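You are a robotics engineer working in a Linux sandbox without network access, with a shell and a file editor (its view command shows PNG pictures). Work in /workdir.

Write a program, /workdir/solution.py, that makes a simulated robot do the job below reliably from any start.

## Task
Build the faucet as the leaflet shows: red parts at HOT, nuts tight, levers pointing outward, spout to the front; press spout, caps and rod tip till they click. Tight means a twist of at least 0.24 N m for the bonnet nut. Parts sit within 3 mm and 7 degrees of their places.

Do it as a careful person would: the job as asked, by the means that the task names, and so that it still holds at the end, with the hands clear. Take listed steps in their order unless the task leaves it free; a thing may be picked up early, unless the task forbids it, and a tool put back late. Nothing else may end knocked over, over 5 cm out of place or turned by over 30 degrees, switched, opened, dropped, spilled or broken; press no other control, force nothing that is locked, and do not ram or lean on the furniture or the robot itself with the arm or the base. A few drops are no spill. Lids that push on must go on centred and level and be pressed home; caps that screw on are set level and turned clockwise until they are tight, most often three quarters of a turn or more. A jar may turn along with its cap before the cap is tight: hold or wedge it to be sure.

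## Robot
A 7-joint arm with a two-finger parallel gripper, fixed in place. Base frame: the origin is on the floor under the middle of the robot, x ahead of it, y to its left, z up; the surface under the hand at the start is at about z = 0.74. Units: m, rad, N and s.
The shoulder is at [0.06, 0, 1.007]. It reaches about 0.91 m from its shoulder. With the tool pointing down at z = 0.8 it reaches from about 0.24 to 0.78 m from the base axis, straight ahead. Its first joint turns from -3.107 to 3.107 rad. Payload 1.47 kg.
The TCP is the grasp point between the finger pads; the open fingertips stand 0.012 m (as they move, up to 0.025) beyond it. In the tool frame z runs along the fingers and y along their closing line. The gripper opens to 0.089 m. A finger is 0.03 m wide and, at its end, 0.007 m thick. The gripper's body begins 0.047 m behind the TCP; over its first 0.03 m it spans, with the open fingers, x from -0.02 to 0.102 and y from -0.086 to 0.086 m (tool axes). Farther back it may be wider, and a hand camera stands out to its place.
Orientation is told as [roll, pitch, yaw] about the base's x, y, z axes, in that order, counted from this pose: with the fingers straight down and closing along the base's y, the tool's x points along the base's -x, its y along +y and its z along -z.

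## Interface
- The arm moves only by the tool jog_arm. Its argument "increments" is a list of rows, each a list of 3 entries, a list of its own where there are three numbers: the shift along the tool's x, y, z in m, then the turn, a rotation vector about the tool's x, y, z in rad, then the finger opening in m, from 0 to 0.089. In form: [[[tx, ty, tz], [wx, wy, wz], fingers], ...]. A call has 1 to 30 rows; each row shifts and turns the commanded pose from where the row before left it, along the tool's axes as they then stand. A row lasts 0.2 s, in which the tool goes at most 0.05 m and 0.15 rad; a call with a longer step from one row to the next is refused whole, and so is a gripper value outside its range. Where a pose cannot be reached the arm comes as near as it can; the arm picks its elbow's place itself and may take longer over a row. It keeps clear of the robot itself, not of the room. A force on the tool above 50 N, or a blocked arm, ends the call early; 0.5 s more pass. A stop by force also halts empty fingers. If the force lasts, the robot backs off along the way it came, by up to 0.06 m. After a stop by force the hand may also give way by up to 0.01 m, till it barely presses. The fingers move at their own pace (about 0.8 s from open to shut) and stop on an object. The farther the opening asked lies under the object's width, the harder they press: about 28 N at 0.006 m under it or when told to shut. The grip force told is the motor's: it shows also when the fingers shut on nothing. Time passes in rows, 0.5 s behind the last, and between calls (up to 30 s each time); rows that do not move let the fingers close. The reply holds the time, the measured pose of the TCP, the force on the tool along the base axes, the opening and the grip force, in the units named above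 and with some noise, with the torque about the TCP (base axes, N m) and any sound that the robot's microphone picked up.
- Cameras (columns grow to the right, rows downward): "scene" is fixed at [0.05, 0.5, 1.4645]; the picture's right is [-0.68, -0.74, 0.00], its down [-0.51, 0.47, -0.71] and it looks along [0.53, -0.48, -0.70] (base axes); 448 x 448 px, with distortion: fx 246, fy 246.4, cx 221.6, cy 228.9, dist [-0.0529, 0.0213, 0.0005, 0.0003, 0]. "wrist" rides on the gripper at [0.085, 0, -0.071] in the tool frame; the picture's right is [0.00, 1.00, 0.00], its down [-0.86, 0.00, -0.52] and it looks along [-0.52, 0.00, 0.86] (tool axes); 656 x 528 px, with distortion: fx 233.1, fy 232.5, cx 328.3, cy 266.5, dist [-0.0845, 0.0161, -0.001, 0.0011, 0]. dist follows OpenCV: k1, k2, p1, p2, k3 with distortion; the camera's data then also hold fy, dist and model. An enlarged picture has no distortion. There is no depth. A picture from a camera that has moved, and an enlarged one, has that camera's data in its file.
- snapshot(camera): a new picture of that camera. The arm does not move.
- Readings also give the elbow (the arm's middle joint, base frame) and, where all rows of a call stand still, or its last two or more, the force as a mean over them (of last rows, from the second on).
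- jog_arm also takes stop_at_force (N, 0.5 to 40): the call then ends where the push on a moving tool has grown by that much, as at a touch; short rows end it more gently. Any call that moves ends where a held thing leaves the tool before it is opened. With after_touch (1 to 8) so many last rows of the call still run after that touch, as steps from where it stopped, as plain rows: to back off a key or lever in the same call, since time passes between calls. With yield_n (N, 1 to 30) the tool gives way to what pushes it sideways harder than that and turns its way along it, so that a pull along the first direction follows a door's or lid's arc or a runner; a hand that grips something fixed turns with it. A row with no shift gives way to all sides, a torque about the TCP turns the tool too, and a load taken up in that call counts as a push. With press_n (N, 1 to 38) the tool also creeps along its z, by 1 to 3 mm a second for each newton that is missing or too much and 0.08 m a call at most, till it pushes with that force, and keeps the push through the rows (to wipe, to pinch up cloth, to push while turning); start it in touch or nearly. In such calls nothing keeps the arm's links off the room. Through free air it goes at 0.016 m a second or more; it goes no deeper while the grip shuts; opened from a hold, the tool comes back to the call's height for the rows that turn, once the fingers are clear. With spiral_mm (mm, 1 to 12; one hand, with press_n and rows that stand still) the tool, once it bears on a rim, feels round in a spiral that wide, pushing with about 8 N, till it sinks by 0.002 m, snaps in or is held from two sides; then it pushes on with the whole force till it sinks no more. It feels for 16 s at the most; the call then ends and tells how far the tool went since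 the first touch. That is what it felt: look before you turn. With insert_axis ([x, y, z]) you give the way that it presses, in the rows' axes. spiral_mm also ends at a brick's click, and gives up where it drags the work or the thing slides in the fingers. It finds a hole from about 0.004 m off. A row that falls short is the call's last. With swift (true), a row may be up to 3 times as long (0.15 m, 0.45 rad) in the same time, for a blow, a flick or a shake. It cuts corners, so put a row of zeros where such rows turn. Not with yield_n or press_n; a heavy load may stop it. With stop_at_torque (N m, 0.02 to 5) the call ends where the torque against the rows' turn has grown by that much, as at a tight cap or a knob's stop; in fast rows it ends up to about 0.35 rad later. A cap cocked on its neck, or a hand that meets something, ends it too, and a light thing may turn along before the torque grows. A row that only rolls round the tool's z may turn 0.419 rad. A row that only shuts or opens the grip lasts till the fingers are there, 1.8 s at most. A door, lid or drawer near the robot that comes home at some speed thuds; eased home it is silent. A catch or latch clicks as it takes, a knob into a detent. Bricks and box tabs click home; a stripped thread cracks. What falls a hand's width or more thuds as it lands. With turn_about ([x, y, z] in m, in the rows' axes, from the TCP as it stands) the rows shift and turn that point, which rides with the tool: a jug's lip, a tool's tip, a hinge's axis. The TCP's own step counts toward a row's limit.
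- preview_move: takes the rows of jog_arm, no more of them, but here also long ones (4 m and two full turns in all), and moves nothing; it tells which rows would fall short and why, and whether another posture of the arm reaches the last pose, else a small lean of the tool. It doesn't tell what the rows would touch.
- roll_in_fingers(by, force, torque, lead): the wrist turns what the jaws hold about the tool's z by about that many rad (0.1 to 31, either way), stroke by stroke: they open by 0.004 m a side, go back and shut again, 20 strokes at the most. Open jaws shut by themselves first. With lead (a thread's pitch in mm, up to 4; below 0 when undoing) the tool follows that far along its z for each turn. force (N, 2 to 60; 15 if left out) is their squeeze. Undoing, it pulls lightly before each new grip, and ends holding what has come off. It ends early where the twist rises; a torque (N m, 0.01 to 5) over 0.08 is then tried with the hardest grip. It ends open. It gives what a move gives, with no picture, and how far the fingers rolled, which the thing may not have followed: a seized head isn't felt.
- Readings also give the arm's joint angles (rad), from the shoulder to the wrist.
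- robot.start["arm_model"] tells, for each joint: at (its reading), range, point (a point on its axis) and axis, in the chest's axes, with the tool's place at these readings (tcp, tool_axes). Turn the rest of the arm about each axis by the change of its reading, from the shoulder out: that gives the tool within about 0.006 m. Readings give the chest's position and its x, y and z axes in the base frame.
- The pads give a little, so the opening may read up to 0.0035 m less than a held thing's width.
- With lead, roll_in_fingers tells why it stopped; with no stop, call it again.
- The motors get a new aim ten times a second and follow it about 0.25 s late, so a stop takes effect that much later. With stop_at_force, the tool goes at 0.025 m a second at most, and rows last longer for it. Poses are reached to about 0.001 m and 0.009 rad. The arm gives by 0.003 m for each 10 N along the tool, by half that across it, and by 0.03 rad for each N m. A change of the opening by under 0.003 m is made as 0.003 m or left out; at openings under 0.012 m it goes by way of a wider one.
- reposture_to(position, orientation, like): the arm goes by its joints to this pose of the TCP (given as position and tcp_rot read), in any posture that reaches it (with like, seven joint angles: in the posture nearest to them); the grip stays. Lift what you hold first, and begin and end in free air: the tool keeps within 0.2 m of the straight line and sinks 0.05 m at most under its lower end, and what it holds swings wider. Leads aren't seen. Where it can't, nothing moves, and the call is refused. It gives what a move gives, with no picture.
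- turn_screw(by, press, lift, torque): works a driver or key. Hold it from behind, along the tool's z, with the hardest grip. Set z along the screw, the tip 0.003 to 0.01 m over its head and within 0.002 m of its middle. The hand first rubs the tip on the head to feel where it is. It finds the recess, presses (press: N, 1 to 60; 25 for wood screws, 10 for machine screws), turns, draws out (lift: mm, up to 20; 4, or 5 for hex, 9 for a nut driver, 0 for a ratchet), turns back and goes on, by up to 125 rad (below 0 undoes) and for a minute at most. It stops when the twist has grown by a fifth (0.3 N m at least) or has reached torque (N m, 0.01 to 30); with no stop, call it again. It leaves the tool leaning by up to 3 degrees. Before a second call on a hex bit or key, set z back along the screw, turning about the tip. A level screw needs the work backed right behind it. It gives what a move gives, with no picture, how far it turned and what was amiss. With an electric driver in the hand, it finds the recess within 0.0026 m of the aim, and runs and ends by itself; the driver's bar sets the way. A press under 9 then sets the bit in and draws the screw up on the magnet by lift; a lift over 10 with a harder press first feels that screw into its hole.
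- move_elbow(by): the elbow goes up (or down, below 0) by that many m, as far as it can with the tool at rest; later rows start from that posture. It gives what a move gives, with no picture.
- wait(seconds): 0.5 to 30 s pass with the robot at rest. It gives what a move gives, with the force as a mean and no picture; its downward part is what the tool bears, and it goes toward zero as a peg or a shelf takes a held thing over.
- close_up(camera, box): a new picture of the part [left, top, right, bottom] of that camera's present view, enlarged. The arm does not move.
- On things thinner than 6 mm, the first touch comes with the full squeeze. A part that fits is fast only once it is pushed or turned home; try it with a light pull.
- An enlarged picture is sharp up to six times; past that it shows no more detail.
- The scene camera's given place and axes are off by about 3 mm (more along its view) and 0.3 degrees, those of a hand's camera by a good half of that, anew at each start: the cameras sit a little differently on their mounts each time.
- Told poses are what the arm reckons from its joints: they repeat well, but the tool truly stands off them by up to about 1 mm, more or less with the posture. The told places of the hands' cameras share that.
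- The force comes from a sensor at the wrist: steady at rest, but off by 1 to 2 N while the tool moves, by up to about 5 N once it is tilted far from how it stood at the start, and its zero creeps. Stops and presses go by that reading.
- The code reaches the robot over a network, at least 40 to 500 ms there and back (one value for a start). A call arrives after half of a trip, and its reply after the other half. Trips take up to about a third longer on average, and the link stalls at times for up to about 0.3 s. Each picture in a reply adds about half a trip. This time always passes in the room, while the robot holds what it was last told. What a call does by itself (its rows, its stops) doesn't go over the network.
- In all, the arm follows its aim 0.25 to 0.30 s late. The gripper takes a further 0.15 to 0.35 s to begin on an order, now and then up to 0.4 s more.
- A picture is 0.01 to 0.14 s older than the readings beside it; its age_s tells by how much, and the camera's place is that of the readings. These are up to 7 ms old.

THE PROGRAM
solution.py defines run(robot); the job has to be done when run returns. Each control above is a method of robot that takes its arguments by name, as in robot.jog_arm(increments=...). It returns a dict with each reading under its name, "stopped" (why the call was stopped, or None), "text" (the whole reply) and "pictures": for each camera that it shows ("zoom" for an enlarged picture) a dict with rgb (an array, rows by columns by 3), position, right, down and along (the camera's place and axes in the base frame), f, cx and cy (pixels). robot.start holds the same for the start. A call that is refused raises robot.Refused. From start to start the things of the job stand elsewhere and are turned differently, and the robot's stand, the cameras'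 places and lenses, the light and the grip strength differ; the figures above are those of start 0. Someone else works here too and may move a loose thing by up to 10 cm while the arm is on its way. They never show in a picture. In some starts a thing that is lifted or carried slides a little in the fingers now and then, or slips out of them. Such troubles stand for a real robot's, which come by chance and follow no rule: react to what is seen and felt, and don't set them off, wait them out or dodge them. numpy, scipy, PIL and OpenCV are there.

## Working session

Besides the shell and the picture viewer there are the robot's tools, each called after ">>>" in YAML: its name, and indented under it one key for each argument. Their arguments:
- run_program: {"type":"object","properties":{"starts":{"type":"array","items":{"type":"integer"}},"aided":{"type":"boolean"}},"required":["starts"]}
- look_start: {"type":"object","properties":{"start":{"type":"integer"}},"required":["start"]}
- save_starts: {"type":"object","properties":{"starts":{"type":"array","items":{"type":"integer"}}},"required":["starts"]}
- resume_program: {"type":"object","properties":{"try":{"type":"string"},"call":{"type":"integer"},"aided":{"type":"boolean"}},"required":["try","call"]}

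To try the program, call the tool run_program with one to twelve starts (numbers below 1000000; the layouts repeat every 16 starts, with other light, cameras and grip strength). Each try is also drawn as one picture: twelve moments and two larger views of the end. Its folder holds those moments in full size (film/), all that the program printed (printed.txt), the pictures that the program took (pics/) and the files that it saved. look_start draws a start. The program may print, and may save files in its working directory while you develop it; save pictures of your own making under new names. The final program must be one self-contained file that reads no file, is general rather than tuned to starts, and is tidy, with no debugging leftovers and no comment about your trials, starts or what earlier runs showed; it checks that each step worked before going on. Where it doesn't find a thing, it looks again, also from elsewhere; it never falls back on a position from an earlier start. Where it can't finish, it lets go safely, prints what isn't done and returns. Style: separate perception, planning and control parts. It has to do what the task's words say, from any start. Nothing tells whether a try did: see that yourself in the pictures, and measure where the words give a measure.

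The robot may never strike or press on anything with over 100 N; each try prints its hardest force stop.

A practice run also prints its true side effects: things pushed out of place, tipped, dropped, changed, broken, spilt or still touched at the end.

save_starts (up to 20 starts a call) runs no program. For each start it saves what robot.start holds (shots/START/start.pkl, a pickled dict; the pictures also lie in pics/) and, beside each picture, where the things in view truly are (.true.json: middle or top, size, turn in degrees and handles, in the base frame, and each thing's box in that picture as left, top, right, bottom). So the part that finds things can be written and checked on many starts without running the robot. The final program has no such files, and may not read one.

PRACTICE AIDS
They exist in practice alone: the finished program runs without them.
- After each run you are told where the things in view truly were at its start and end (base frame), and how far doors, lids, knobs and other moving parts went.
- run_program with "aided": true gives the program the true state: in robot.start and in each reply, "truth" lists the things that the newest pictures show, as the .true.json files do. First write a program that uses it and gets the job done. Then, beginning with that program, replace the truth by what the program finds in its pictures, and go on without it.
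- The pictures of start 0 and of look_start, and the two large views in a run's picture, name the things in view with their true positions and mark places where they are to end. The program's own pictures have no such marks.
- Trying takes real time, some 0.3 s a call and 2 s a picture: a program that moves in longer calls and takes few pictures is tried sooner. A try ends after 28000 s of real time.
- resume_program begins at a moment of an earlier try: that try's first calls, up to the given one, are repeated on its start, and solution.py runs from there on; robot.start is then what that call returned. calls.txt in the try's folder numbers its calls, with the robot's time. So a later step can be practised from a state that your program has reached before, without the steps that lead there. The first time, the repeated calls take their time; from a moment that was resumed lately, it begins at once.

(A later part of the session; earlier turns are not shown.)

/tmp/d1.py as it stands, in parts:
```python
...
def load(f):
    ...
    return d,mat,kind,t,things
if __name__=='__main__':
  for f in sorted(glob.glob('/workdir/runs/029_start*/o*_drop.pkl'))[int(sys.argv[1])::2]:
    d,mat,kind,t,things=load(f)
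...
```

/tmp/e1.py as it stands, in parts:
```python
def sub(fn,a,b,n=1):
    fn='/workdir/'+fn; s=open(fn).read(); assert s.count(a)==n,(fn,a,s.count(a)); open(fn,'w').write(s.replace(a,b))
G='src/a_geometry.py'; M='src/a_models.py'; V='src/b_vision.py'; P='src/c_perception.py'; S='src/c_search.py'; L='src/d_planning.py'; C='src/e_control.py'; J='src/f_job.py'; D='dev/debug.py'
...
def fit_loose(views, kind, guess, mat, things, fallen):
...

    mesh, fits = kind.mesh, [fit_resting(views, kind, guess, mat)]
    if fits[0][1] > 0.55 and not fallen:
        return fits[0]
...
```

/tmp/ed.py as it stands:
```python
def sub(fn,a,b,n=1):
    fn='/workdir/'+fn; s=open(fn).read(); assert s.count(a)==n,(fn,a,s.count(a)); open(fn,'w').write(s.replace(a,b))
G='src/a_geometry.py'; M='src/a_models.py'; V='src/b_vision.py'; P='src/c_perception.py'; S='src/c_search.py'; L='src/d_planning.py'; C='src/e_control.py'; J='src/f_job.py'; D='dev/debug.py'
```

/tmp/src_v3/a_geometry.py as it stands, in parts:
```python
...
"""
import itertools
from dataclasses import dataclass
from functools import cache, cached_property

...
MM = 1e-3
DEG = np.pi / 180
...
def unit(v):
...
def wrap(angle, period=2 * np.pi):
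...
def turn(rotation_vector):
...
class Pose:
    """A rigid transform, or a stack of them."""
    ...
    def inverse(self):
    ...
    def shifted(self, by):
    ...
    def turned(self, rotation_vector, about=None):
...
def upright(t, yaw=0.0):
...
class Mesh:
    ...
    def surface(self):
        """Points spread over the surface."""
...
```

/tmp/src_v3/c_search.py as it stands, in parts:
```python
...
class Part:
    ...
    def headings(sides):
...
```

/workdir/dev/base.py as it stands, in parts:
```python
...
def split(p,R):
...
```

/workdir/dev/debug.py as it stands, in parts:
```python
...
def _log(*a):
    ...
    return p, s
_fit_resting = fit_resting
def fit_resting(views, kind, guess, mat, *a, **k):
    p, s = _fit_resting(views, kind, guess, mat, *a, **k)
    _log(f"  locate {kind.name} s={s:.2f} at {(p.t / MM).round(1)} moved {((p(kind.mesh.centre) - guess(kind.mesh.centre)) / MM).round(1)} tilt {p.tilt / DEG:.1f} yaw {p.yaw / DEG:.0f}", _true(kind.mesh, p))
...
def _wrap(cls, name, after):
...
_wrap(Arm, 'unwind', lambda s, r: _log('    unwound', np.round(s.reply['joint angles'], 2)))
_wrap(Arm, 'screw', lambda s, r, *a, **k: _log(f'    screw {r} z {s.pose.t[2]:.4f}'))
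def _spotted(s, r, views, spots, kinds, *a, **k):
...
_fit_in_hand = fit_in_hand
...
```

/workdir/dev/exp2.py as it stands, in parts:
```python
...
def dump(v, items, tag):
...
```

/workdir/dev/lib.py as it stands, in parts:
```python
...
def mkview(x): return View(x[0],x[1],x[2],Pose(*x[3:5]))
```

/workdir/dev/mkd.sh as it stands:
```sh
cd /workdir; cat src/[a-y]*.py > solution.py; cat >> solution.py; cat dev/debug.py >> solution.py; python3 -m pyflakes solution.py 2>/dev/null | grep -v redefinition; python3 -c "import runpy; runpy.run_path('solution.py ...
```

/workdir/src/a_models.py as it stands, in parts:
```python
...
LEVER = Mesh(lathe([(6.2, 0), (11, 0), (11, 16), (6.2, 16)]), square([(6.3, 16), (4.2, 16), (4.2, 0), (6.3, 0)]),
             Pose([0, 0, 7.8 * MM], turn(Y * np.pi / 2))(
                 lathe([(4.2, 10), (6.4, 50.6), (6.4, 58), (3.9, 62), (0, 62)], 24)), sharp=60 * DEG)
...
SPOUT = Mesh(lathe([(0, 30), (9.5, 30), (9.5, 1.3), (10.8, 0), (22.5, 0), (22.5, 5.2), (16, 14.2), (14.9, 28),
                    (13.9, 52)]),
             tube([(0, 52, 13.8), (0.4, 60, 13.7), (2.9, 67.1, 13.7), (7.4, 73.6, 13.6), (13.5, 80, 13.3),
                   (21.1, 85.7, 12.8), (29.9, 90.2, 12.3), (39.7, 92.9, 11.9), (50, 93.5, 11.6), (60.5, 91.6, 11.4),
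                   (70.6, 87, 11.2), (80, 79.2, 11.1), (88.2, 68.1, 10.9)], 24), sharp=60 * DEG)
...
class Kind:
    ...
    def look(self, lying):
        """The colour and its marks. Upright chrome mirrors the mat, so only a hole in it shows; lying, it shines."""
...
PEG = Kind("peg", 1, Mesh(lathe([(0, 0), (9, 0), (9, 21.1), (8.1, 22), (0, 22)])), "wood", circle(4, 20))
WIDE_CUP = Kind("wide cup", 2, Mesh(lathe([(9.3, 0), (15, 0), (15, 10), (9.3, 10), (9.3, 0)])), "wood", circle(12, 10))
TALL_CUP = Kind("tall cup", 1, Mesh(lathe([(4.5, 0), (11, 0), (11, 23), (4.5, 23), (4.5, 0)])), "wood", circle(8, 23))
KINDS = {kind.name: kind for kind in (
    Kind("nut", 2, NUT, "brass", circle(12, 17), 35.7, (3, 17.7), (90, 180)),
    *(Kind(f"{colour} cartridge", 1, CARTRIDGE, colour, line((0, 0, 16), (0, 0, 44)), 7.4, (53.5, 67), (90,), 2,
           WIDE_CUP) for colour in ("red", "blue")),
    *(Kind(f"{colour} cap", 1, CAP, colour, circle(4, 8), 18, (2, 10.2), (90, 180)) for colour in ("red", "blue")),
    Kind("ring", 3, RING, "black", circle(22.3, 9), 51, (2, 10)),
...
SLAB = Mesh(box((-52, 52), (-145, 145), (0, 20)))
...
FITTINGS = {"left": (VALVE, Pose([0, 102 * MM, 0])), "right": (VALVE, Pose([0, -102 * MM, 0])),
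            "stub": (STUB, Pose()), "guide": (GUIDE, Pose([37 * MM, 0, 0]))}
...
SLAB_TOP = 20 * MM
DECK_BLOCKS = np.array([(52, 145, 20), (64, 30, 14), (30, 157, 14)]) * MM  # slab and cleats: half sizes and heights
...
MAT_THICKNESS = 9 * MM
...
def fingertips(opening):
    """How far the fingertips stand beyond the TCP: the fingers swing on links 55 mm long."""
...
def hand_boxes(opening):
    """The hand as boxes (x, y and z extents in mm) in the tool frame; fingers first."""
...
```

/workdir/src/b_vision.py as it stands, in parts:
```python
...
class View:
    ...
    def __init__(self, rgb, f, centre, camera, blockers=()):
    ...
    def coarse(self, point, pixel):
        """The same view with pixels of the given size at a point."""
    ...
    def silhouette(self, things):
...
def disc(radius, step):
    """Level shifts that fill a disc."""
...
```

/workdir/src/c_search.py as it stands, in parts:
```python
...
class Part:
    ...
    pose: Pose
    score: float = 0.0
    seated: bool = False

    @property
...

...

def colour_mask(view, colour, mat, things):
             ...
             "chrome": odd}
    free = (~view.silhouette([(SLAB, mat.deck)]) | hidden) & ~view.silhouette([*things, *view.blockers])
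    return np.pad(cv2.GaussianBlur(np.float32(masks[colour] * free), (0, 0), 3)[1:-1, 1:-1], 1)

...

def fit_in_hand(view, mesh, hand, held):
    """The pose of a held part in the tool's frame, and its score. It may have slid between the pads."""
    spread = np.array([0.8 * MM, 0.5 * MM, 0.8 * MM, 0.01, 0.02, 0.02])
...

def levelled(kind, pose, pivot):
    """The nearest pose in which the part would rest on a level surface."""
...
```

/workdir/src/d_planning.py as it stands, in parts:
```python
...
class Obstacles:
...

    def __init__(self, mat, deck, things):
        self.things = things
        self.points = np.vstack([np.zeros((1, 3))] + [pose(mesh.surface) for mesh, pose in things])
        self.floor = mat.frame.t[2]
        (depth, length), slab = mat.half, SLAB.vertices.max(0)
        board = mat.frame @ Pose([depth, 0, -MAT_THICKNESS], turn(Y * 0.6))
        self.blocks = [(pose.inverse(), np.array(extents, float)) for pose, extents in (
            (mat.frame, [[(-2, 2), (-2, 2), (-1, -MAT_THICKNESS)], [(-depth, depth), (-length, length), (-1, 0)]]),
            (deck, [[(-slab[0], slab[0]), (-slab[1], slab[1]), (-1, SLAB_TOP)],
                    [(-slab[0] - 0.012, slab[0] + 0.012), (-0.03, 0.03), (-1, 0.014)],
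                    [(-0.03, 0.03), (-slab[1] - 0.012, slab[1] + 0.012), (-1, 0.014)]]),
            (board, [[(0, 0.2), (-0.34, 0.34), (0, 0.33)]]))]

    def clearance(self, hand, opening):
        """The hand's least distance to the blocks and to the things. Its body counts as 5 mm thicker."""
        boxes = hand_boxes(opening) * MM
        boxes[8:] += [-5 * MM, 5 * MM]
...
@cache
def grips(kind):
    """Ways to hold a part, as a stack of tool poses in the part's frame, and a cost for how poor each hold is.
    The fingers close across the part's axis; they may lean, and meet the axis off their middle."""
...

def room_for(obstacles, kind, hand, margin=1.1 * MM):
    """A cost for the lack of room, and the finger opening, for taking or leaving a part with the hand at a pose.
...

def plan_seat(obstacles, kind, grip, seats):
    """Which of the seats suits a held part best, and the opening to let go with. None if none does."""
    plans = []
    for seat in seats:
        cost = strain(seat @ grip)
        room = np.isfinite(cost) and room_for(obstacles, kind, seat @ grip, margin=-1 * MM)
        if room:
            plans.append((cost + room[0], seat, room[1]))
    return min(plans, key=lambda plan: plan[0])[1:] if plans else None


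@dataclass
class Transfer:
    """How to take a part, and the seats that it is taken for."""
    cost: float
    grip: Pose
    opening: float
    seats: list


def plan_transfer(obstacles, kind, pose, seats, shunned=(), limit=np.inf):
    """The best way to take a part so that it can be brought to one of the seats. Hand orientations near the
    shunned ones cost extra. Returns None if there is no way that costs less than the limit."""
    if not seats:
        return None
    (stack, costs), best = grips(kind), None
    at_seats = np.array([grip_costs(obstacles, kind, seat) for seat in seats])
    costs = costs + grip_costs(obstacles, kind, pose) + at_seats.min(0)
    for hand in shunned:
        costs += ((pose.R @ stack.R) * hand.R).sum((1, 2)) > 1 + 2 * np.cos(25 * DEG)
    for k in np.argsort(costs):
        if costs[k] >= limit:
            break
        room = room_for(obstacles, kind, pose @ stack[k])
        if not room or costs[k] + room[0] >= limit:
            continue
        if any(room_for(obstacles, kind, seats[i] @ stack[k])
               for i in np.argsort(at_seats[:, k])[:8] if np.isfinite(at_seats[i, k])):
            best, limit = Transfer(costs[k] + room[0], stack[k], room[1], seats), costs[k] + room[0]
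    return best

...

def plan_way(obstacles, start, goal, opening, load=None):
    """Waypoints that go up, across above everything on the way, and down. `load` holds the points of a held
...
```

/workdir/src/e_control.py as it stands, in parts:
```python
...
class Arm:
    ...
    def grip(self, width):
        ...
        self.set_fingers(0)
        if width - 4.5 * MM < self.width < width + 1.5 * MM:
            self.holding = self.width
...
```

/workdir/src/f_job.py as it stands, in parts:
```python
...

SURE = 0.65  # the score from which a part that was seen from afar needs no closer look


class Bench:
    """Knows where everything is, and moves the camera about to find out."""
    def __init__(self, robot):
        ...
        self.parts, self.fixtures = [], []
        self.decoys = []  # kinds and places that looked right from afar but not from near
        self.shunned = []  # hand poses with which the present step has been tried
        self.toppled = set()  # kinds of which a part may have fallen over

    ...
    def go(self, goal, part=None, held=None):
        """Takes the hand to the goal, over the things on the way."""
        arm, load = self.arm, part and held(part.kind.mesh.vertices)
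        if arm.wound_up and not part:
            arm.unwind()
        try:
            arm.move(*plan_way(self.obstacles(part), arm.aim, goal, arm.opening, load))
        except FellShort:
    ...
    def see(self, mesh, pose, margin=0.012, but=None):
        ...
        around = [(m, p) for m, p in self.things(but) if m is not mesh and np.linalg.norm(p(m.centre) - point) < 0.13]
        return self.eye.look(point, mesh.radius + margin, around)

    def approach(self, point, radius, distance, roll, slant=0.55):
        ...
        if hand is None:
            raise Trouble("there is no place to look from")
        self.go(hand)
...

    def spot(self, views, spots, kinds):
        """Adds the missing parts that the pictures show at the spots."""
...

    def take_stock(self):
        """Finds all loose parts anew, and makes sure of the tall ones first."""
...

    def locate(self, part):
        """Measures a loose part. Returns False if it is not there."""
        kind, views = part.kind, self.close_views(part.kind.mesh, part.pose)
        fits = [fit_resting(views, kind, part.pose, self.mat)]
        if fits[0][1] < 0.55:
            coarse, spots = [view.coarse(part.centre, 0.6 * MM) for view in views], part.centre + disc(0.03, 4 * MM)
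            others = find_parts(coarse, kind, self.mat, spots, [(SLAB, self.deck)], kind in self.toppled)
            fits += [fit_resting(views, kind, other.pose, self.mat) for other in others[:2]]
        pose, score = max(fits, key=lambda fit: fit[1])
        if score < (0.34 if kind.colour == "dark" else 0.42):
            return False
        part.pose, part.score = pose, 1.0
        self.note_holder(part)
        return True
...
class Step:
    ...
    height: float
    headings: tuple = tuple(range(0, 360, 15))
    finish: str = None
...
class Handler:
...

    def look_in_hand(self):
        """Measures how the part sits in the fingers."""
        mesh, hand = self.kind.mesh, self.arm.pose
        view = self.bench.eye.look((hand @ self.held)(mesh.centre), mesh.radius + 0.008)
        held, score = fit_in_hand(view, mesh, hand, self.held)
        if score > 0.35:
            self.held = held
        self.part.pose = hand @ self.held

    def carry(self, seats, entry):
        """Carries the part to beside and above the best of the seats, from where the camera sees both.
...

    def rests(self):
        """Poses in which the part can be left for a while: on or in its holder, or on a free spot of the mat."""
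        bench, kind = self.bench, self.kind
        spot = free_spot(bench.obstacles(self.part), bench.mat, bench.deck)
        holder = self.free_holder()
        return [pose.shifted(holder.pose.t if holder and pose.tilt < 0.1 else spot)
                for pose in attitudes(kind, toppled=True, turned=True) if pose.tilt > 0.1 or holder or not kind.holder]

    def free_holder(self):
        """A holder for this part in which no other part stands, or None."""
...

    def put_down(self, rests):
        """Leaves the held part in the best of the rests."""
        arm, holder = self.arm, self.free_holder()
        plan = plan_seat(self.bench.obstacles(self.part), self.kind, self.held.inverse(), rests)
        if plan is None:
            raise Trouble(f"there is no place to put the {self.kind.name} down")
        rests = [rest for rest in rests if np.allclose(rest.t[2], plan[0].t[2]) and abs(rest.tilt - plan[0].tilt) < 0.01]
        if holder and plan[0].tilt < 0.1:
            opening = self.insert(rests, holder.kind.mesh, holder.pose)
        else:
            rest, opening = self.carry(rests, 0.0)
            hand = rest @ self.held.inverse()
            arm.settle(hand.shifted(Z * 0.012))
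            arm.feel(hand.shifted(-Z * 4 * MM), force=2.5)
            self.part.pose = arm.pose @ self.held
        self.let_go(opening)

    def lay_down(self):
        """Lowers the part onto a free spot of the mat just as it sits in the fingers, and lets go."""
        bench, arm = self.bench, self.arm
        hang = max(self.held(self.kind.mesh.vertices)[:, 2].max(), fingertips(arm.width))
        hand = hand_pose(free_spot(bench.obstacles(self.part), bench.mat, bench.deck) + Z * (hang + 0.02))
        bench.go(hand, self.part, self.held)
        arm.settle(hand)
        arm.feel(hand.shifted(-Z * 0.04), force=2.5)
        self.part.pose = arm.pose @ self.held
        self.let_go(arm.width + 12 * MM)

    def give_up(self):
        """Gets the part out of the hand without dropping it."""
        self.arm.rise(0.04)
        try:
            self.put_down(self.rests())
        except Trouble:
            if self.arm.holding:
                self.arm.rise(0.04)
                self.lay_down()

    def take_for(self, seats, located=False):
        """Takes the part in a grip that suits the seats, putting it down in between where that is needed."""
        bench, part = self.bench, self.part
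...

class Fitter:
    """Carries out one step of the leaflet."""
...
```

```bash
cd /workdir; cat /tmp/ed.py - > /tmp/e1.py <<'E'
def cut(fn,a,b,new):
    s=open('/workdir/'+fn).read(); i=s.index(a); j=s.index(b,i) if b else len(s); open('/workdir/'+fn,'w').write(s[:i]+new+s[j:])
sub(S,'''    free = (~view.silhouette([(SLAB, mat.deck)]) | hidden) & ~view.silhouette([*things, *view.blockers])
''','''    known = view.silhouette(thing for thing in (*things, *view.blockers) if thing[0] is not SLAB)
    free = ~known & (hidden | ~view.silhouette([(SLAB, mat.deck)]))
''')
sub(S,'if fits[0][1] > 0.55 and not fallen:','if fits[0][1] > 0.55 and (kind.sides or not fallen):')
sub(S,'''    score: float = 0.0
''','''    score: float = 0.0
    sure: bool = False
''')
cut(S,'def fit_in_hand','def levelled','''def fit_in_hand(view, kind, hand, held):
    """The pose of a held part in the tool's frame, and its score. It may have slid and swung between the pads."""
    mesh, spread = kind.mesh, np.array([0.8 * MM, 0.5 * MM, 0.8 * MM, 0.01, 0.02, 0.02])
    pose, score = refine([view], mesh, hand @ held, spread, hand.R, reaches=(12, 6, 3))
    slides, pivot = disc(0.012, 0.6 * MM)[:, [0, 2, 1]] @ hand.R.T, held(Z * np.mean(kind.band) * MM)
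    widest = 24 if score > 0.45 else 90
    poses = [hand @ held.turned(Y * angle * DEG, pivot) for angle in np.arange(-widest, widest + 1, 3)]
    for _, slid in search([view.coarse(pose(mesh.centre), 0.45 * MM)], mesh, poses, slides)[:3]:
        slid, slid_score = refine([view], mesh, slid, spread * [2, 1, 2, 1, 3, 1], hand.R, reaches=(8, 5, 3))
        if slid_score > score + 0.04:
            pose, score = slid, slid_score
    return hand.inverse() @ pose, score


''')
cut(L,'    def __init__(self, mat, deck, things):','    def clearance','''    def __init__(self, mat, deck, things):
        self.mat, self.deck, self.floor = mat, deck, mat.frame.t[2]
        self.points = np.vstack([np.zeros((1, 3))] + [pose(mesh.surface) for mesh, pose in things])
        depth, length = mat.half
        board = mat.frame @ Pose([depth, 0, -MAT_THICKNESS], turn(Y * 0.6))
        self.blocks = [(pose.inverse(), np.array(extents, float)) for pose, extents in (
            (mat.frame, [[(-2, 2), (-2, 2), (-1, -MAT_THICKNESS)], [(-depth, depth), (-length, length), (-1, 0)]]),
            (deck, [[(-x, x), (-y, y), (-1, z)] for x, y, z in DECK_BLOCKS]),
            (board, [[(0, 0.2), (-0.34, 0.34), (0, 0.33)]]))]

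    def room_at(self, spots):
        """How far spots are from the things, from the deck and from the mat's edges."""
        taken = cKDTree(np.vstack([self.points, self.deck(SLAB.surface)])[:, :2])
        return np.minimum(taken.query(spots[:, :2])[0], -beyond_edges(self.mat.frame, self.mat.half, spots).max(-1))

''')
cut(L,'@cache\ndef grips','def room_for','''def holds(kind):
    """Ways to have a part's axis between the pads: a cost, the fingers' lean from the axis, and a point of the
    axis by its height and by how far it lies off the pads' middle and behind their tips, in mm."""
    low, high = kind.band
    for lean, aside, rise in itertools.product(np.array([0, 8, -8, 16, -16, 24, -24, 33, -33, 45, -45]) * DEG,
                                               (0, 6, -6, 10.5, -10.5), (0, 1.5, 3.5, 7, 12)):
        touching = min(high - low - rise, (15 - aside * np.sign(lean)) / (abs(np.sin(lean)) + 1e-9))
        if touching > 4.4:
            yield 0.04 * abs(aside) + 0.03 * rise + 0.15 * max(9 - touching, 0), lean, low + rise, aside, 0
    along = np.linspace(low - high, high - low, 20) / 2
    for lean, side, aside, depth in itertools.product(np.arange(45, 158, 11.25) * DEG, (1, -1),
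                                                      (0, 5, -5, 9, -9, 11.5, -11.5, 13), (1.4, 2.6, 4.5, 7, 11)):
        inset = np.minimum(15 - abs(aside + along * np.sin(lean)), depth + along * np.cos(lean))
        if (inset > 0).mean() * (high - low) > 4.4:
            firm = np.clip(inset / 4, 0, 1).mean() * (high - low)
            yield (0.15 * max(9 - firm, 0) + 0.03 * max(16 - firm, 0) + 0.02 * abs(aside) + 0.03 * (11 - depth),
                   side * lean, (low + high) / 2, side * aside, depth)


def spins(kind):
    """The turns about its axis from which a part can be gripped."""
    return [upright([0, 0, 0], angle) for angle in np.arange(0, 360, 90 if kind.sides else 10) * DEG]


@cache
def grips(kind):
    """Ways to hold a part, as a stack of tool poses in the part's frame, and a cost for how poor each hold is.
    The spins of one hold follow each other."""
    costs, poses, turns = [], [], spins(kind)
    boxes = np.vstack([hand_boxes((kind.width + spare) * MM) for spare in (0, 14)]) * MM
    points = kind.mesh.surface[::len(kind.mesh.surface) // 500 + 1]
    for cost, lean, height, aside, depth in holds(kind):
        R = turn(Y * lean) @ DOWNWARD
        grip = Pose(Z * height * MM - R @ [aside * MM, 0, fingertips(kind.width * MM) - depth * MM], R)
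        for spin in turns:
            pose = spin @ grip
            if kind.sides or spin is turns[0]:
                clear = gaps_to_boxes(pose.inverse()(points), boxes).min() > -0.8 * MM
            if clear:
                costs.append(cost + 2.5 * min(abs(lean), 0.8))
                poses.append(pose)
    return Pose([pose.t for pose in poses], [pose.R for pose in poses]), np.array(costs)


def bottom(kind, pose):
    return pose(kind.mesh.vertices)[:, 2].min()


def grip_costs(obstacles, kind, pose):
    """The strain of each grip on a part at a pose; infinite where the hand would be in the ground."""
    hands = pose @ grips(kind)[0]
    corners = box_points(hand_boxes(kind.width * MM)[[0, 4, -1]] * MM, (0, 1))
    fit = (hands.R[:, 2] @ corners.T).min(1) + hands.t[:, 2] > min(obstacles.floor, bottom(kind, pose))
    costs = np.full(len(fit), np.inf)
    costs[fit] = strain(hands[fit])
    return costs


def fall_costs(kind, seats):
    """A cost for letting go of a part higher up than at the lowest of the seats."""
    heights = np.array([bottom(kind, seat) for seat in seats])
    return 0.05 * (heights - heights.min()) / MM


''')
cut(L,'def plan_seat','def plan_way','''def plan_seat(obstacles, kind, grip, seats):
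    """Which of the seats suits a held part best, and the opening to let go with. None if none does."""
    turns = [Pose()] if kind.sides else spins(kind)
    options = [(strain(seat @ spin @ grip) + fall, seat @ spin)
               for seat, fall in zip(seats, fall_costs(kind, seats)) for spin in turns]
    plan, limit = None, np.inf
    for cost, seat in sorted(options, key=lambda option: option[0]):
        room = cost < limit and room_for(obstacles, kind, seat @ grip, margin=-1 * MM)
        if room and cost + room[0] < limit:
            plan, limit = (seat, room[1]), cost + room[0]
    return plan


@dataclass
class Transfer:
    """How to take a part, and the seats that it is taken for."""
    cost: float
    grip: Pose
    opening: float
    seats: list


def plan_transfer(obstacles, kind, pose, seats, shunned=(), limit=np.inf):
    """The best way to take a part so that it can be brought to one of the seats; a round part may arrive in any
    spin. Hand orientations near the shunned ones cost extra. Returns None if no way costs less than the limit."""
    @cache
    def arrival(hold):
        options = at_seats[:, hold]
        for index in np.argsort(options, axis=None)[:16]:
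            seat, spin = divmod(index, alike)
            if options[seat, spin] < np.inf and room_for(obstacles, kind, seats[seat] @ stack[hold * alike + spin]):
                return options[seat, spin]
        return np.inf

    if not seats:
        return None
    (stack, costs), alike, transfer = grips(kind), 1 if kind.sides else len(spins(kind)), None
    at_seats = np.array([(grip_costs(obstacles, kind, seat) + fall).reshape(-1, alike)
                         for seat, fall in zip(seats, fall_costs(kind, seats))], np.float32)
    costs = costs + grip_costs(obstacles, kind, pose)
    for hand in shunned:
        costs += ((pose.R @ stack.R) * hand.R).sum((1, 2)) > 1 + 2 * np.cos(25 * DEG)
    least = costs + np.repeat(at_seats.min((0, 2)), alike)
    for k in np.argsort(least):
        if least[k] >= limit:
            break
        cost = costs[k] + arrival(k // alike)
        room = cost < limit and room_for(obstacles, kind, pose @ stack[k])
        if room and cost + room[0] < limit:
            transfer, limit = Transfer(cost + room[0], stack[k], room[1], seats), cost + room[0]
    return transfer


def releases(kind, rests):
    """Where a part may be let go to come to the rests: on the mat it can fall a little if the hand is in the way."""
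    return [rest.shifted(Z * gap * MM) for rest in rests
            for gap in ([0] if kind.holder and rest.tilt < 0.1 else [0, 6, 12, 18])]


def plan_detour(obstacles, kind, pose, seats, rests):
    """The first transfer on a way to the seats that puts the part down at some of the rests, or None."""
    for _ in range(3):
        onward, limit = [], np.inf
        for rest in rests:
            transfer = plan_transfer(obstacles, kind, rest, seats, limit=limit)
            if transfer:
                onward, limit = [*onward, (transfer.cost, rest)], min(limit, transfer.cost + 0.5)
        good = [rest for cost, rest in onward if cost < limit]
        seats, rests = releases(kind, good), [rest for rest in rests if rest not in good]
        transfer = plan_transfer(obstacles, kind, pose, seats)
        if transfer:
            return transfer
    return None


def plan_shove(obstacles, kind, pose):
    """Where the shut fingers start and end to shove a part into the open, or None.
    A lever that lies on its side is shoved across, so that it falls flat."""
    points, aim, plans = pose(kind.mesh.surface), pose(Z * np.mean(kind.band) * MM), []
    height = points[:, 2].min() + min(0.7 * np.ptp(points[:, 2]), 0.015) + fingertips(0)
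    for angle in np.arange(0, 360, 15) * DEG:
        way = turn(Z * angle) @ X
        ahead = (points - aim)[abs((points - aim) @ np.cross(Z, way)) < 0.016] @ way
        spot = np.r_[(aim + way * (ahead.min() - 0.011))[:2], height]
        start = hand_pose(spot, wrap(angle + np.pi / 2 - azimuth(spot), np.pi))
        end = start.shifted(way * 0.03)
        useful = kind.mesh is not LEVER or abs(way @ pose.axis) > 0.9 * np.sin(pose.tilt) - 0.05
        if useful and all(within_reach(hand) and min(obstacles.clearance(hand, 0)) > MM for hand in (start, end)):
            room = [obstacles.room_at(points[::10] + way * step) for step in (0.012, 0.026)]
            plans.append((np.min(room) + np.mean(room), start, end))
    return max(plans, key=lambda plan: plan[0])[1:] if plans else None


def free_spot(obstacles):
    """The place on the mat with the most room around it, rather near the robot than far."""
    mat = obstacles.mat
    spots = grid(mat.frame, *(np.arange(0.03 - half, half - 0.03, 0.01) for half in mat.half)).reshape(-1, 3)
    distances = np.linalg.norm((spots - SHOULDER)[:, :2], axis=1)
    return spots[np.argmax(obstacles.room_at(spots) - 0.3 * np.maximum(distances - 0.55, 0))]


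''')
sub(C,'width - 4.5 * MM < self.width < width + 1.5 * MM','width - 4.5 * MM < self.width < width + 2.5 * MM')

# ---- the job
sub(J,'''SURE = 0.65  # the score from which a part that was seen from afar needs no closer look


''','')
sub(J,'''        self.decoys = []  # kinds''','''        self.leads = {}  # for each kind, the runners-up of the last search
        self.decoys = []  # kinds''')
sub(J,'''self.toppled = set()  # kinds of which a part may have fallen over''','''self.toppled = {KINDS["spout"]}  # kinds of which a part may be lying''')
sub(J,'''        arm, load = self.arm, part and held(part.kind.mesh.vertices)
''','''        arm, load, step = self.arm, part and held(part.kind.mesh.vertices), 0.025 if part else 0.04
''')
sub(J,'arm.opening, load))','arm.opening, load), step=step)',2)
sub(J,'''        return self.eye.look(point, mesh.radius + margin, around)
''','''        slab = [(SLAB, self.deck)] if point[2] < self.deck.t[2] + SLAB_TOP else []
        return self.eye.look(point, mesh.radius + margin, around + slab)
''')
cut(J,'    def spot(','    def take_stock','''    def rivals(self, part):
        """The things in whose place a part cannot be."""
        return [thing for thing in self.things(part) if not part.kind.holder or thing[0] is not part.kind.holder.mesh]

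    def plausible(self, part):
        return not part.overlaps(self.rivals(part)) and not any(
            kind is part.kind and np.linalg.norm(part.centre - at) < 0.015 for kind, at in self.decoys)

    def reject(self, part):
        self.parts = [other for other in self.parts if other is not part]
        self.decoys.append((part.kind, part.centre))

    def spot(self, views, spots, kinds):
        """Adds the missing parts that the pictures show at the spots."""
        for kind in filter(self.missing, kinds):
            known, fallen = self.rivals(Part(kind, Pose())), kind in self.toppled and kind.falls
            found = [part for lying in ([False, True] if fallen else [False])
                     for part in find_parts(views, kind, self.mat, spots, known, lying)]
            self.leads[kind] = []
            for part in sorted(found, key=lambda part: -part.score):
                if self.missing(kind) and part.score > 0.42 and self.plausible(part):
                    part.sure = part.score > 0.65 and not fallen
                    self.parts.append(part)
                    self.note_holder(part)
                elif part.score > 0.33:
                    self.leads[kind].append(part)

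    def note_holder(self, part):
        """A tall part that stands has its holder under it."""
        holder = part.kind.holder
        if holder and part.pose.tilt < 0.15 and part.sure and part.pose.t[2] < self.deck.t[2] + 0.01:
            beneath = [other for other in self.loose(holder) if np.linalg.norm(other.pose.t - part.pose.t) < 0.01]
            if beneath or self.missing(holder):
                self.parts = [other for other in self.parts if other not in beneath]
                self.parts.append(Part(holder, upright([*part.pose.t[:2], self.deck.t[2]]), sure=True))

    def survey(self, kinds, roll=0.0, reach=0.0):
        """Looks over the whole mat and the table around it, as far as `reach` more than usual."""
        (depth, length), frame, views = self.mat.half, self.mat.frame, []
        for x, y in ((-1, -1), (1, -1), (1, 0), (-1, 0), (-1, 1), (1, 1)):
            with suppress(FellShort):
                views.append(self.overview(frame([x * (depth * 0.6 + reach / 2), y * (length * 0.82 + reach), 0]), roll))
        if not views:
            raise Trouble("the arm cannot look over the mat")
        if self.mat.table_tint is None:
            self.mat = trim_mat(views, self.mat, self.deck)
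        xs = np.arange(-depth - 0.06 - reach / 2, depth + 0.035 + reach, 5 * MM)
        ys = np.arange(-length - 0.08 - reach, length + 0.08 + reach, 5 * MM)
        self.spot(views, grid(self.mat.frame, xs, ys).reshape(-1, 3), kinds)

    def verify(self, kind):
        """Takes a close look at doubtful parts of a kind, then at the leads. Returns whether all are known."""
        for part in self.loose(kind):
            if not part.sure:
                self.locate(part)
        for lead in itertools.islice(filter(self.plausible, self.leads.pop(kind, [])), 5):
            if self.missing(kind):
                self.parts.append(lead)
                self.locate(lead)
        return not self.missing(kind)

    def look_for(self, kind, point=None):
        """Looks for the missing parts of a kind, first around the point, then everywhere."""
        for roll in (0, 1.3) if point is not None else ():
            if self.verify(kind):
                return
            point = np.array([*point[:2], self.deck.t[2]])
            self.spot([self.overview(point, roll)], point + disc(0.14, 5 * MM), [kind])
        for roll, reach in ((0.7, 0), (-0.7, 0.08), (0, 0.16)):
            if self.verify(kind):
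                return
            self.toppled.add(kind)
            self.survey([kind], roll, reach)
        if not self.verify(kind):
            self.decoys.clear()

''')
cut(J,'    def locate(','\n\n# ====','''    def locate(self, part):
        """Measures a loose part. If it is not there, forgets it and returns False."""
        kind, score = part.kind, 0.0
        with suppress(FellShort):
            views = self.close_views(kind.mesh, part.pose)
            pose, score = fit_loose(views, kind, part.pose, self.mat, self.rivals(part), kind in self.toppled)
        if score < (0.36 if kind.colour == "dark" and pose.tilt < 1 else 0.43) if score else True:
            self.reject(part)
            return False
        part.pose, part.sure = pose, True
        self.note_holder(part)
        return True
''')
sub(J,'''            raise Trouble("there is no place to look from")''','''            raise FellShort("there is no place to look from")''')
sub(J,'''        kind, score = part.kind, 0.0
''','''        kind, pose, score = part.kind, part.pose, 0.0
''')
sub(J,' else 0.43) if score else True:',' else 0.43):')
sub(J,'headings: tuple = tuple(range(0, 360, 15))','headings: tuple = (0,)')
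cut(J,'    def look_in_hand','    def carry','''    def look_in_hand(self):
        """Measures how the part sits in the fingers."""
        mesh, hand = self.kind.mesh, self.arm.pose
        view = self.bench.eye.look((hand @ self.held)(mesh.centre), mesh.radius + 0.008)
        held, score = fit_in_hand(view, self.kind, hand, self.held)
        if score < 0.33:
            raise Trouble(f"the {self.kind.name} does not show where it should be in the fingers")
        self.held, self.part.pose = held, hand @ held

''')
cut(J,'    def rests(','    def free_holder','''    def rests(self):
        """Poses in which the part can be left for a while: on or in its holder, or on a free spot of the mat."""
        kind, holder, spot = self.kind, self.free_holder(), free_spot(self.bench.obstacles(self.part))
        rests = [pose.shifted(spot) for pose in attitudes(kind, [tilt for tilt in kind.falls if tilt < 100])[::2]]
        for yaw in np.arange(0, 360, 15 if kind.sides else 360) * DEG if holder or not kind.holder else ():
            rests.append(upright(holder.pose.t if holder else spot - turn(Z * yaw) @ kind.mesh.centre * [1, 1, 0], yaw))
        return rests

''')
cut(J,'    def put_down(','class Fitter','''    def put_down(self, rests):
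        """Leaves the held part in the best of the rests."""
        bench, arm, holder = self.bench, self.arm, self.free_holder()
        plan = plan_seat(bench.obstacles(self.part), self.kind, self.held.inverse(), rests)
        if plan is None:
            raise Trouble(f"there is no place to put the {self.kind.name} down")
        rests = [rest for rest in rests if abs(rest.tilt - plan[0].tilt) < 0.01]
        if holder and plan[0].tilt < 0.1:
            self.let_go(self.insert(rests, holder.kind.mesh, holder.pose))
        else:
            rest, opening = self.carry(rests, 0.0)
            self.set_down((rest @ self.held.inverse()).shifted(Z * 0.012), opening)

    def set_down(self, hand, opening):
        """Lowers the hand from a pose until it or the part touches the mat, and lets go."""
        self.arm.settle(hand)
        self.arm.feel(hand.shifted(-Z * 0.04), force=2.5)
        self.part.pose = self.bench.mat.rest(self.kind.mesh, self.arm.pose @ self.held)
        self.bench.toppled.add(self.kind)
        self.let_go(opening)

    def give_up(self):
        """Gets the part out of the hand without dropping it: at a rest, or else just as it sits in the fingers."""
        bench, arm = self.bench, self.arm
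        arm.rise(0.04)
        with suppress(Trouble):
            self.put_down(releases(self.kind, self.rests()))
        if arm.holding:
            hang = max(self.held(self.kind.mesh.vertices)[:, 2].max(), fingertips(arm.width))
            hand = hand_pose(free_spot(bench.obstacles(self.part)) + Z * (hang + 0.02))
            bench.go(hand, self.part, self.held)
            self.set_down(hand, arm.width + 12 * MM)

    def shove(self):
        """Shoves a part that the fingers cannot get around."""
        bench, arm = self.bench, self.arm
        plan = plan_shove(bench.obstacles(self.part), self.kind, self.part.pose)
        if plan is None:
            raise Trouble(f"the hand cannot get at the {self.kind.name}")
        start, end = plan
        arm.opening = 0.0
        bench.go(start.shifted(Z * 0.05))
        arm.settle(start.shifted(Z * 0.03))
        if arm.feel(start, step=3 * MM):
            arm.feel(end, step=3 * MM)
            self.part.pose = self.part.pose.shifted(0.8 * (arm.pose.t - start.t))
        bench.toppled.add(self.kind)
        arm.rise(0.05)

    def take_for(self, seats, located=False):
        """Takes the part in a grip that suits the seats, putting it down in between where that is needed."""
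        bench, part = self.bench, self.part
        for _ in range(6):
            if not located and not bench.locate(part):
                raise Trouble(f"the {self.kind.name} is not where it was")
            obstacles, located = bench.obstacles(part), False
            transfer = plan_transfer(obstacles, self.kind, part.pose, seats, bench.shunned)
            if transfer:
                return self.take(transfer)
            if self.free_holder():
                bench.locate(self.free_holder())
            transfer = plan_detour(obstacles, self.kind, part.pose, seats, self.rests())
            if transfer:
                self.take(transfer)
                self.put_down(transfer.seats)
            else:
                self.shove()
        raise Trouble(f"the {self.kind.name} does not come to lie well")


''')
sub(G,'import itertools\n','import itertools\nfrom contextlib import suppress\n')
# debug hooks
sub(D,'''_fit_resting = fit_resting
def fit_resting(views, kind, guess, mat, *a, **k):
    p, s = _fit_resting(''','''_fit_resting = fit_loose
def fit_loose(views, kind, guess, mat, *a, **k):
    p, s = _fit_resting(''')
sub(D,'''def fit_in_hand(view, mesh, hand, held):
    h, s = _fit_in_hand(view, mesh, hand, held)''','''def fit_in_hand(view, kind, hand, held):
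    h, s = _fit_in_hand(view, kind, hand, held); mesh = kind.mesh''')
sub(D,'''_wrap(Arm, 'screw',''','''_wrap(Handler, 'shove', lambda s, r: _log('    SHOVED'))
_wrap(Handler, 'set_down', lambda s, r, h, o: _log(f'    SET DOWN tilt {s.part.pose.tilt / DEG:.0f} lean {np.linalg.norm(lean_of(h)) / DEG:.0f}'))
_wrap(Arm, 'screw',''')
E
python3 /tmp/e1.py; sh dev/mkd.sh </dev/null; awk 'length>120{print FILENAME": "FNR}' src/*.py
cat > /tmp/p2.py <<'E'
exec(open('/tmp/d1.py').read().split('if __name__')[0])
class B: pass
def plan(kind,pose,mat,things,hot='left'):
    deck=mat.deck; steps=leaflet('left','right'); step=next(s for s in steps if s.kind==kind.name)
    seated=[(KINDS[s.kind].mesh,deck@FITTINGS[s.fitting][1]@upright([0,0,s.height*MM],s.headings[0]*DEG)) for s in steps[:steps.index(step)]]
    later={s.kind for s in steps[steps.index(step)+1:]}
    o=Obstacles(mat,deck,things[:4]+seated+things[4:])
    seats=[deck@FITTINGS[step.fitting][1]@upright([0,0,step.height*MM],h*DEG) for h in step.headings]
    H=Handler.__new__(Handler); H.kind=kind; H.part=None; H.bench=B(); H.bench.obstacles=lambda p:o
    holder=kind.holder and Part(kind.holder,upright(deck({'spout':[-.08,-.34,0],'rod':[-.045,.31,0]}.get(kind.name,[.05,.2,0]))))
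    H.free_holder=lambda:holder
    out=[]
    for _ in range(4):
        t0=time.time(); t=plan_transfer(o,kind,pose,seats); direct=t is not None
        if not t: t=plan_detour(o,kind,pose,seats,H.rests())
        if not t: out.append(f'NONE shove={bool(plan_shove(o,kind,pose))} {time.time()-t0:.0f}s'); break
        seat,_=plan_seat(o,kind,t.grip,t.seats); L=lambda p:round(np.linalg.norm(lean_of(p@t.grip))/DEG)
        out.append(f"{'SEAT' if direct else 'rest%d+%d'%(seat.tilt/DEG,round((bottom(kind,seat)-deck.t[2])/MM))} c={t.cost:.1f} lean {L(pose)}>{L(seat)} {time.time()-t0:.0f}s")
        if direct: break
        pose=mat.rest(kind.mesh,seat); pose=upright(pose.t,pose.yaw) if pose.tilt<.1 else pose
        if not kind.sides and pose.tilt>.1: x=unit(np.cross(Z,pose.axis)); pose=Pose(pose.t,np.c_[x,np.cross(pose.axis,x),pose.axis])
    return out
if __name__=='__main__':
  for f in sorted(glob.glob('/workdir/runs/029_start*/o*_drop.pkl'))[int(sys.argv[1])::2]:
    d,mat,kind,t,things=load(f)
    if sys.argv[2:] and kind.name.split()[-1] not in sys.argv[2:] or t['tilt']<10: continue
    cache=f[:-4]+'.fit'
    if not os.path.exists(cache):
        vs=[mkview(x) for x in d['views']]
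        for v in vs: v.blockers=things[:4]+[(SLAB,mat.deck)]
        p,s=fit_loose(vs,kind,Pose(*pickle.load(open(f[:-4]+'.guess','rb'))),mat,things[:4],True); pickle.dump((p.t,p.R),open(cache,'wb'))
    p=Pose(*pickle.load(open(cache,'rb')))
    keep=things[:4]+[x for x in things[4:] if x[0] in (SPOUT,WIDE_CUP.mesh,TALL_CUP.mesh,PEG.mesh)]
    print(f[23:-9],kind.name.split()[-1],t['tilt'],' | '.join(plan(kind,p,mat,keep)),flush=True)
E
export OMP_NUM_THREADS=1; (timeout 1500 python3 /tmp/p2.py 0 > /tmp/o0.txt & timeout 1500 python3 /tmp/p2.py 1 > /tmp/o1.txt; wait); cat /tmp/o0.txt /tmp/o1.txt | sort -k2,2 -k3,3n
```

```text
src/f_job.py: 160Traceback (most recent call last):
  File "/tmp/p2.py", line 34, in <module>
    print(f[23:-9],kind.name.split()[-1],t['tilt'],' | '.join(plan(kind,p,mat,keep)),flush=True)
                                                              ~~~~^^^^^^^^^^^^^^^^^
  File "/tmp/p2.py", line 14, in plan
    t0=time.time(); t=plan_transfer(o,kind,pose,seats); direct=t is not None
                      ~~~~~~~~~~~~~^^^^^^^^^^^^^^^^^^^
  File "/workdir/src/d_planning.py", line 231, in plan_transfer
    @cache
     ^^^^^
TypeError: 'str' object is not callable
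Traceback (most recent call last):
  File "/tmp/p2.py", line 34, in <module>
    print(f[23:-9],kind.name.split()[-1],t['tilt'],' | '.join(plan(kind,p,mat,keep)),flush=True)
                                                              ~~~~^^^^^^^^^^^^^^^^^
  File "/tmp/p2.py", line 14, in plan
    t0=time.time(); t=plan_transfer(o,kind,pose,seats); direct=t is not None
                      ~~~~~~~~~~~~~^^^^^^^^^^^^^^^^^^^
  File "/workdir/src/d_planning.py", line 231, in plan_transfer
    @cache
     ^^^^^
TypeError: 'str' object is not callable
```

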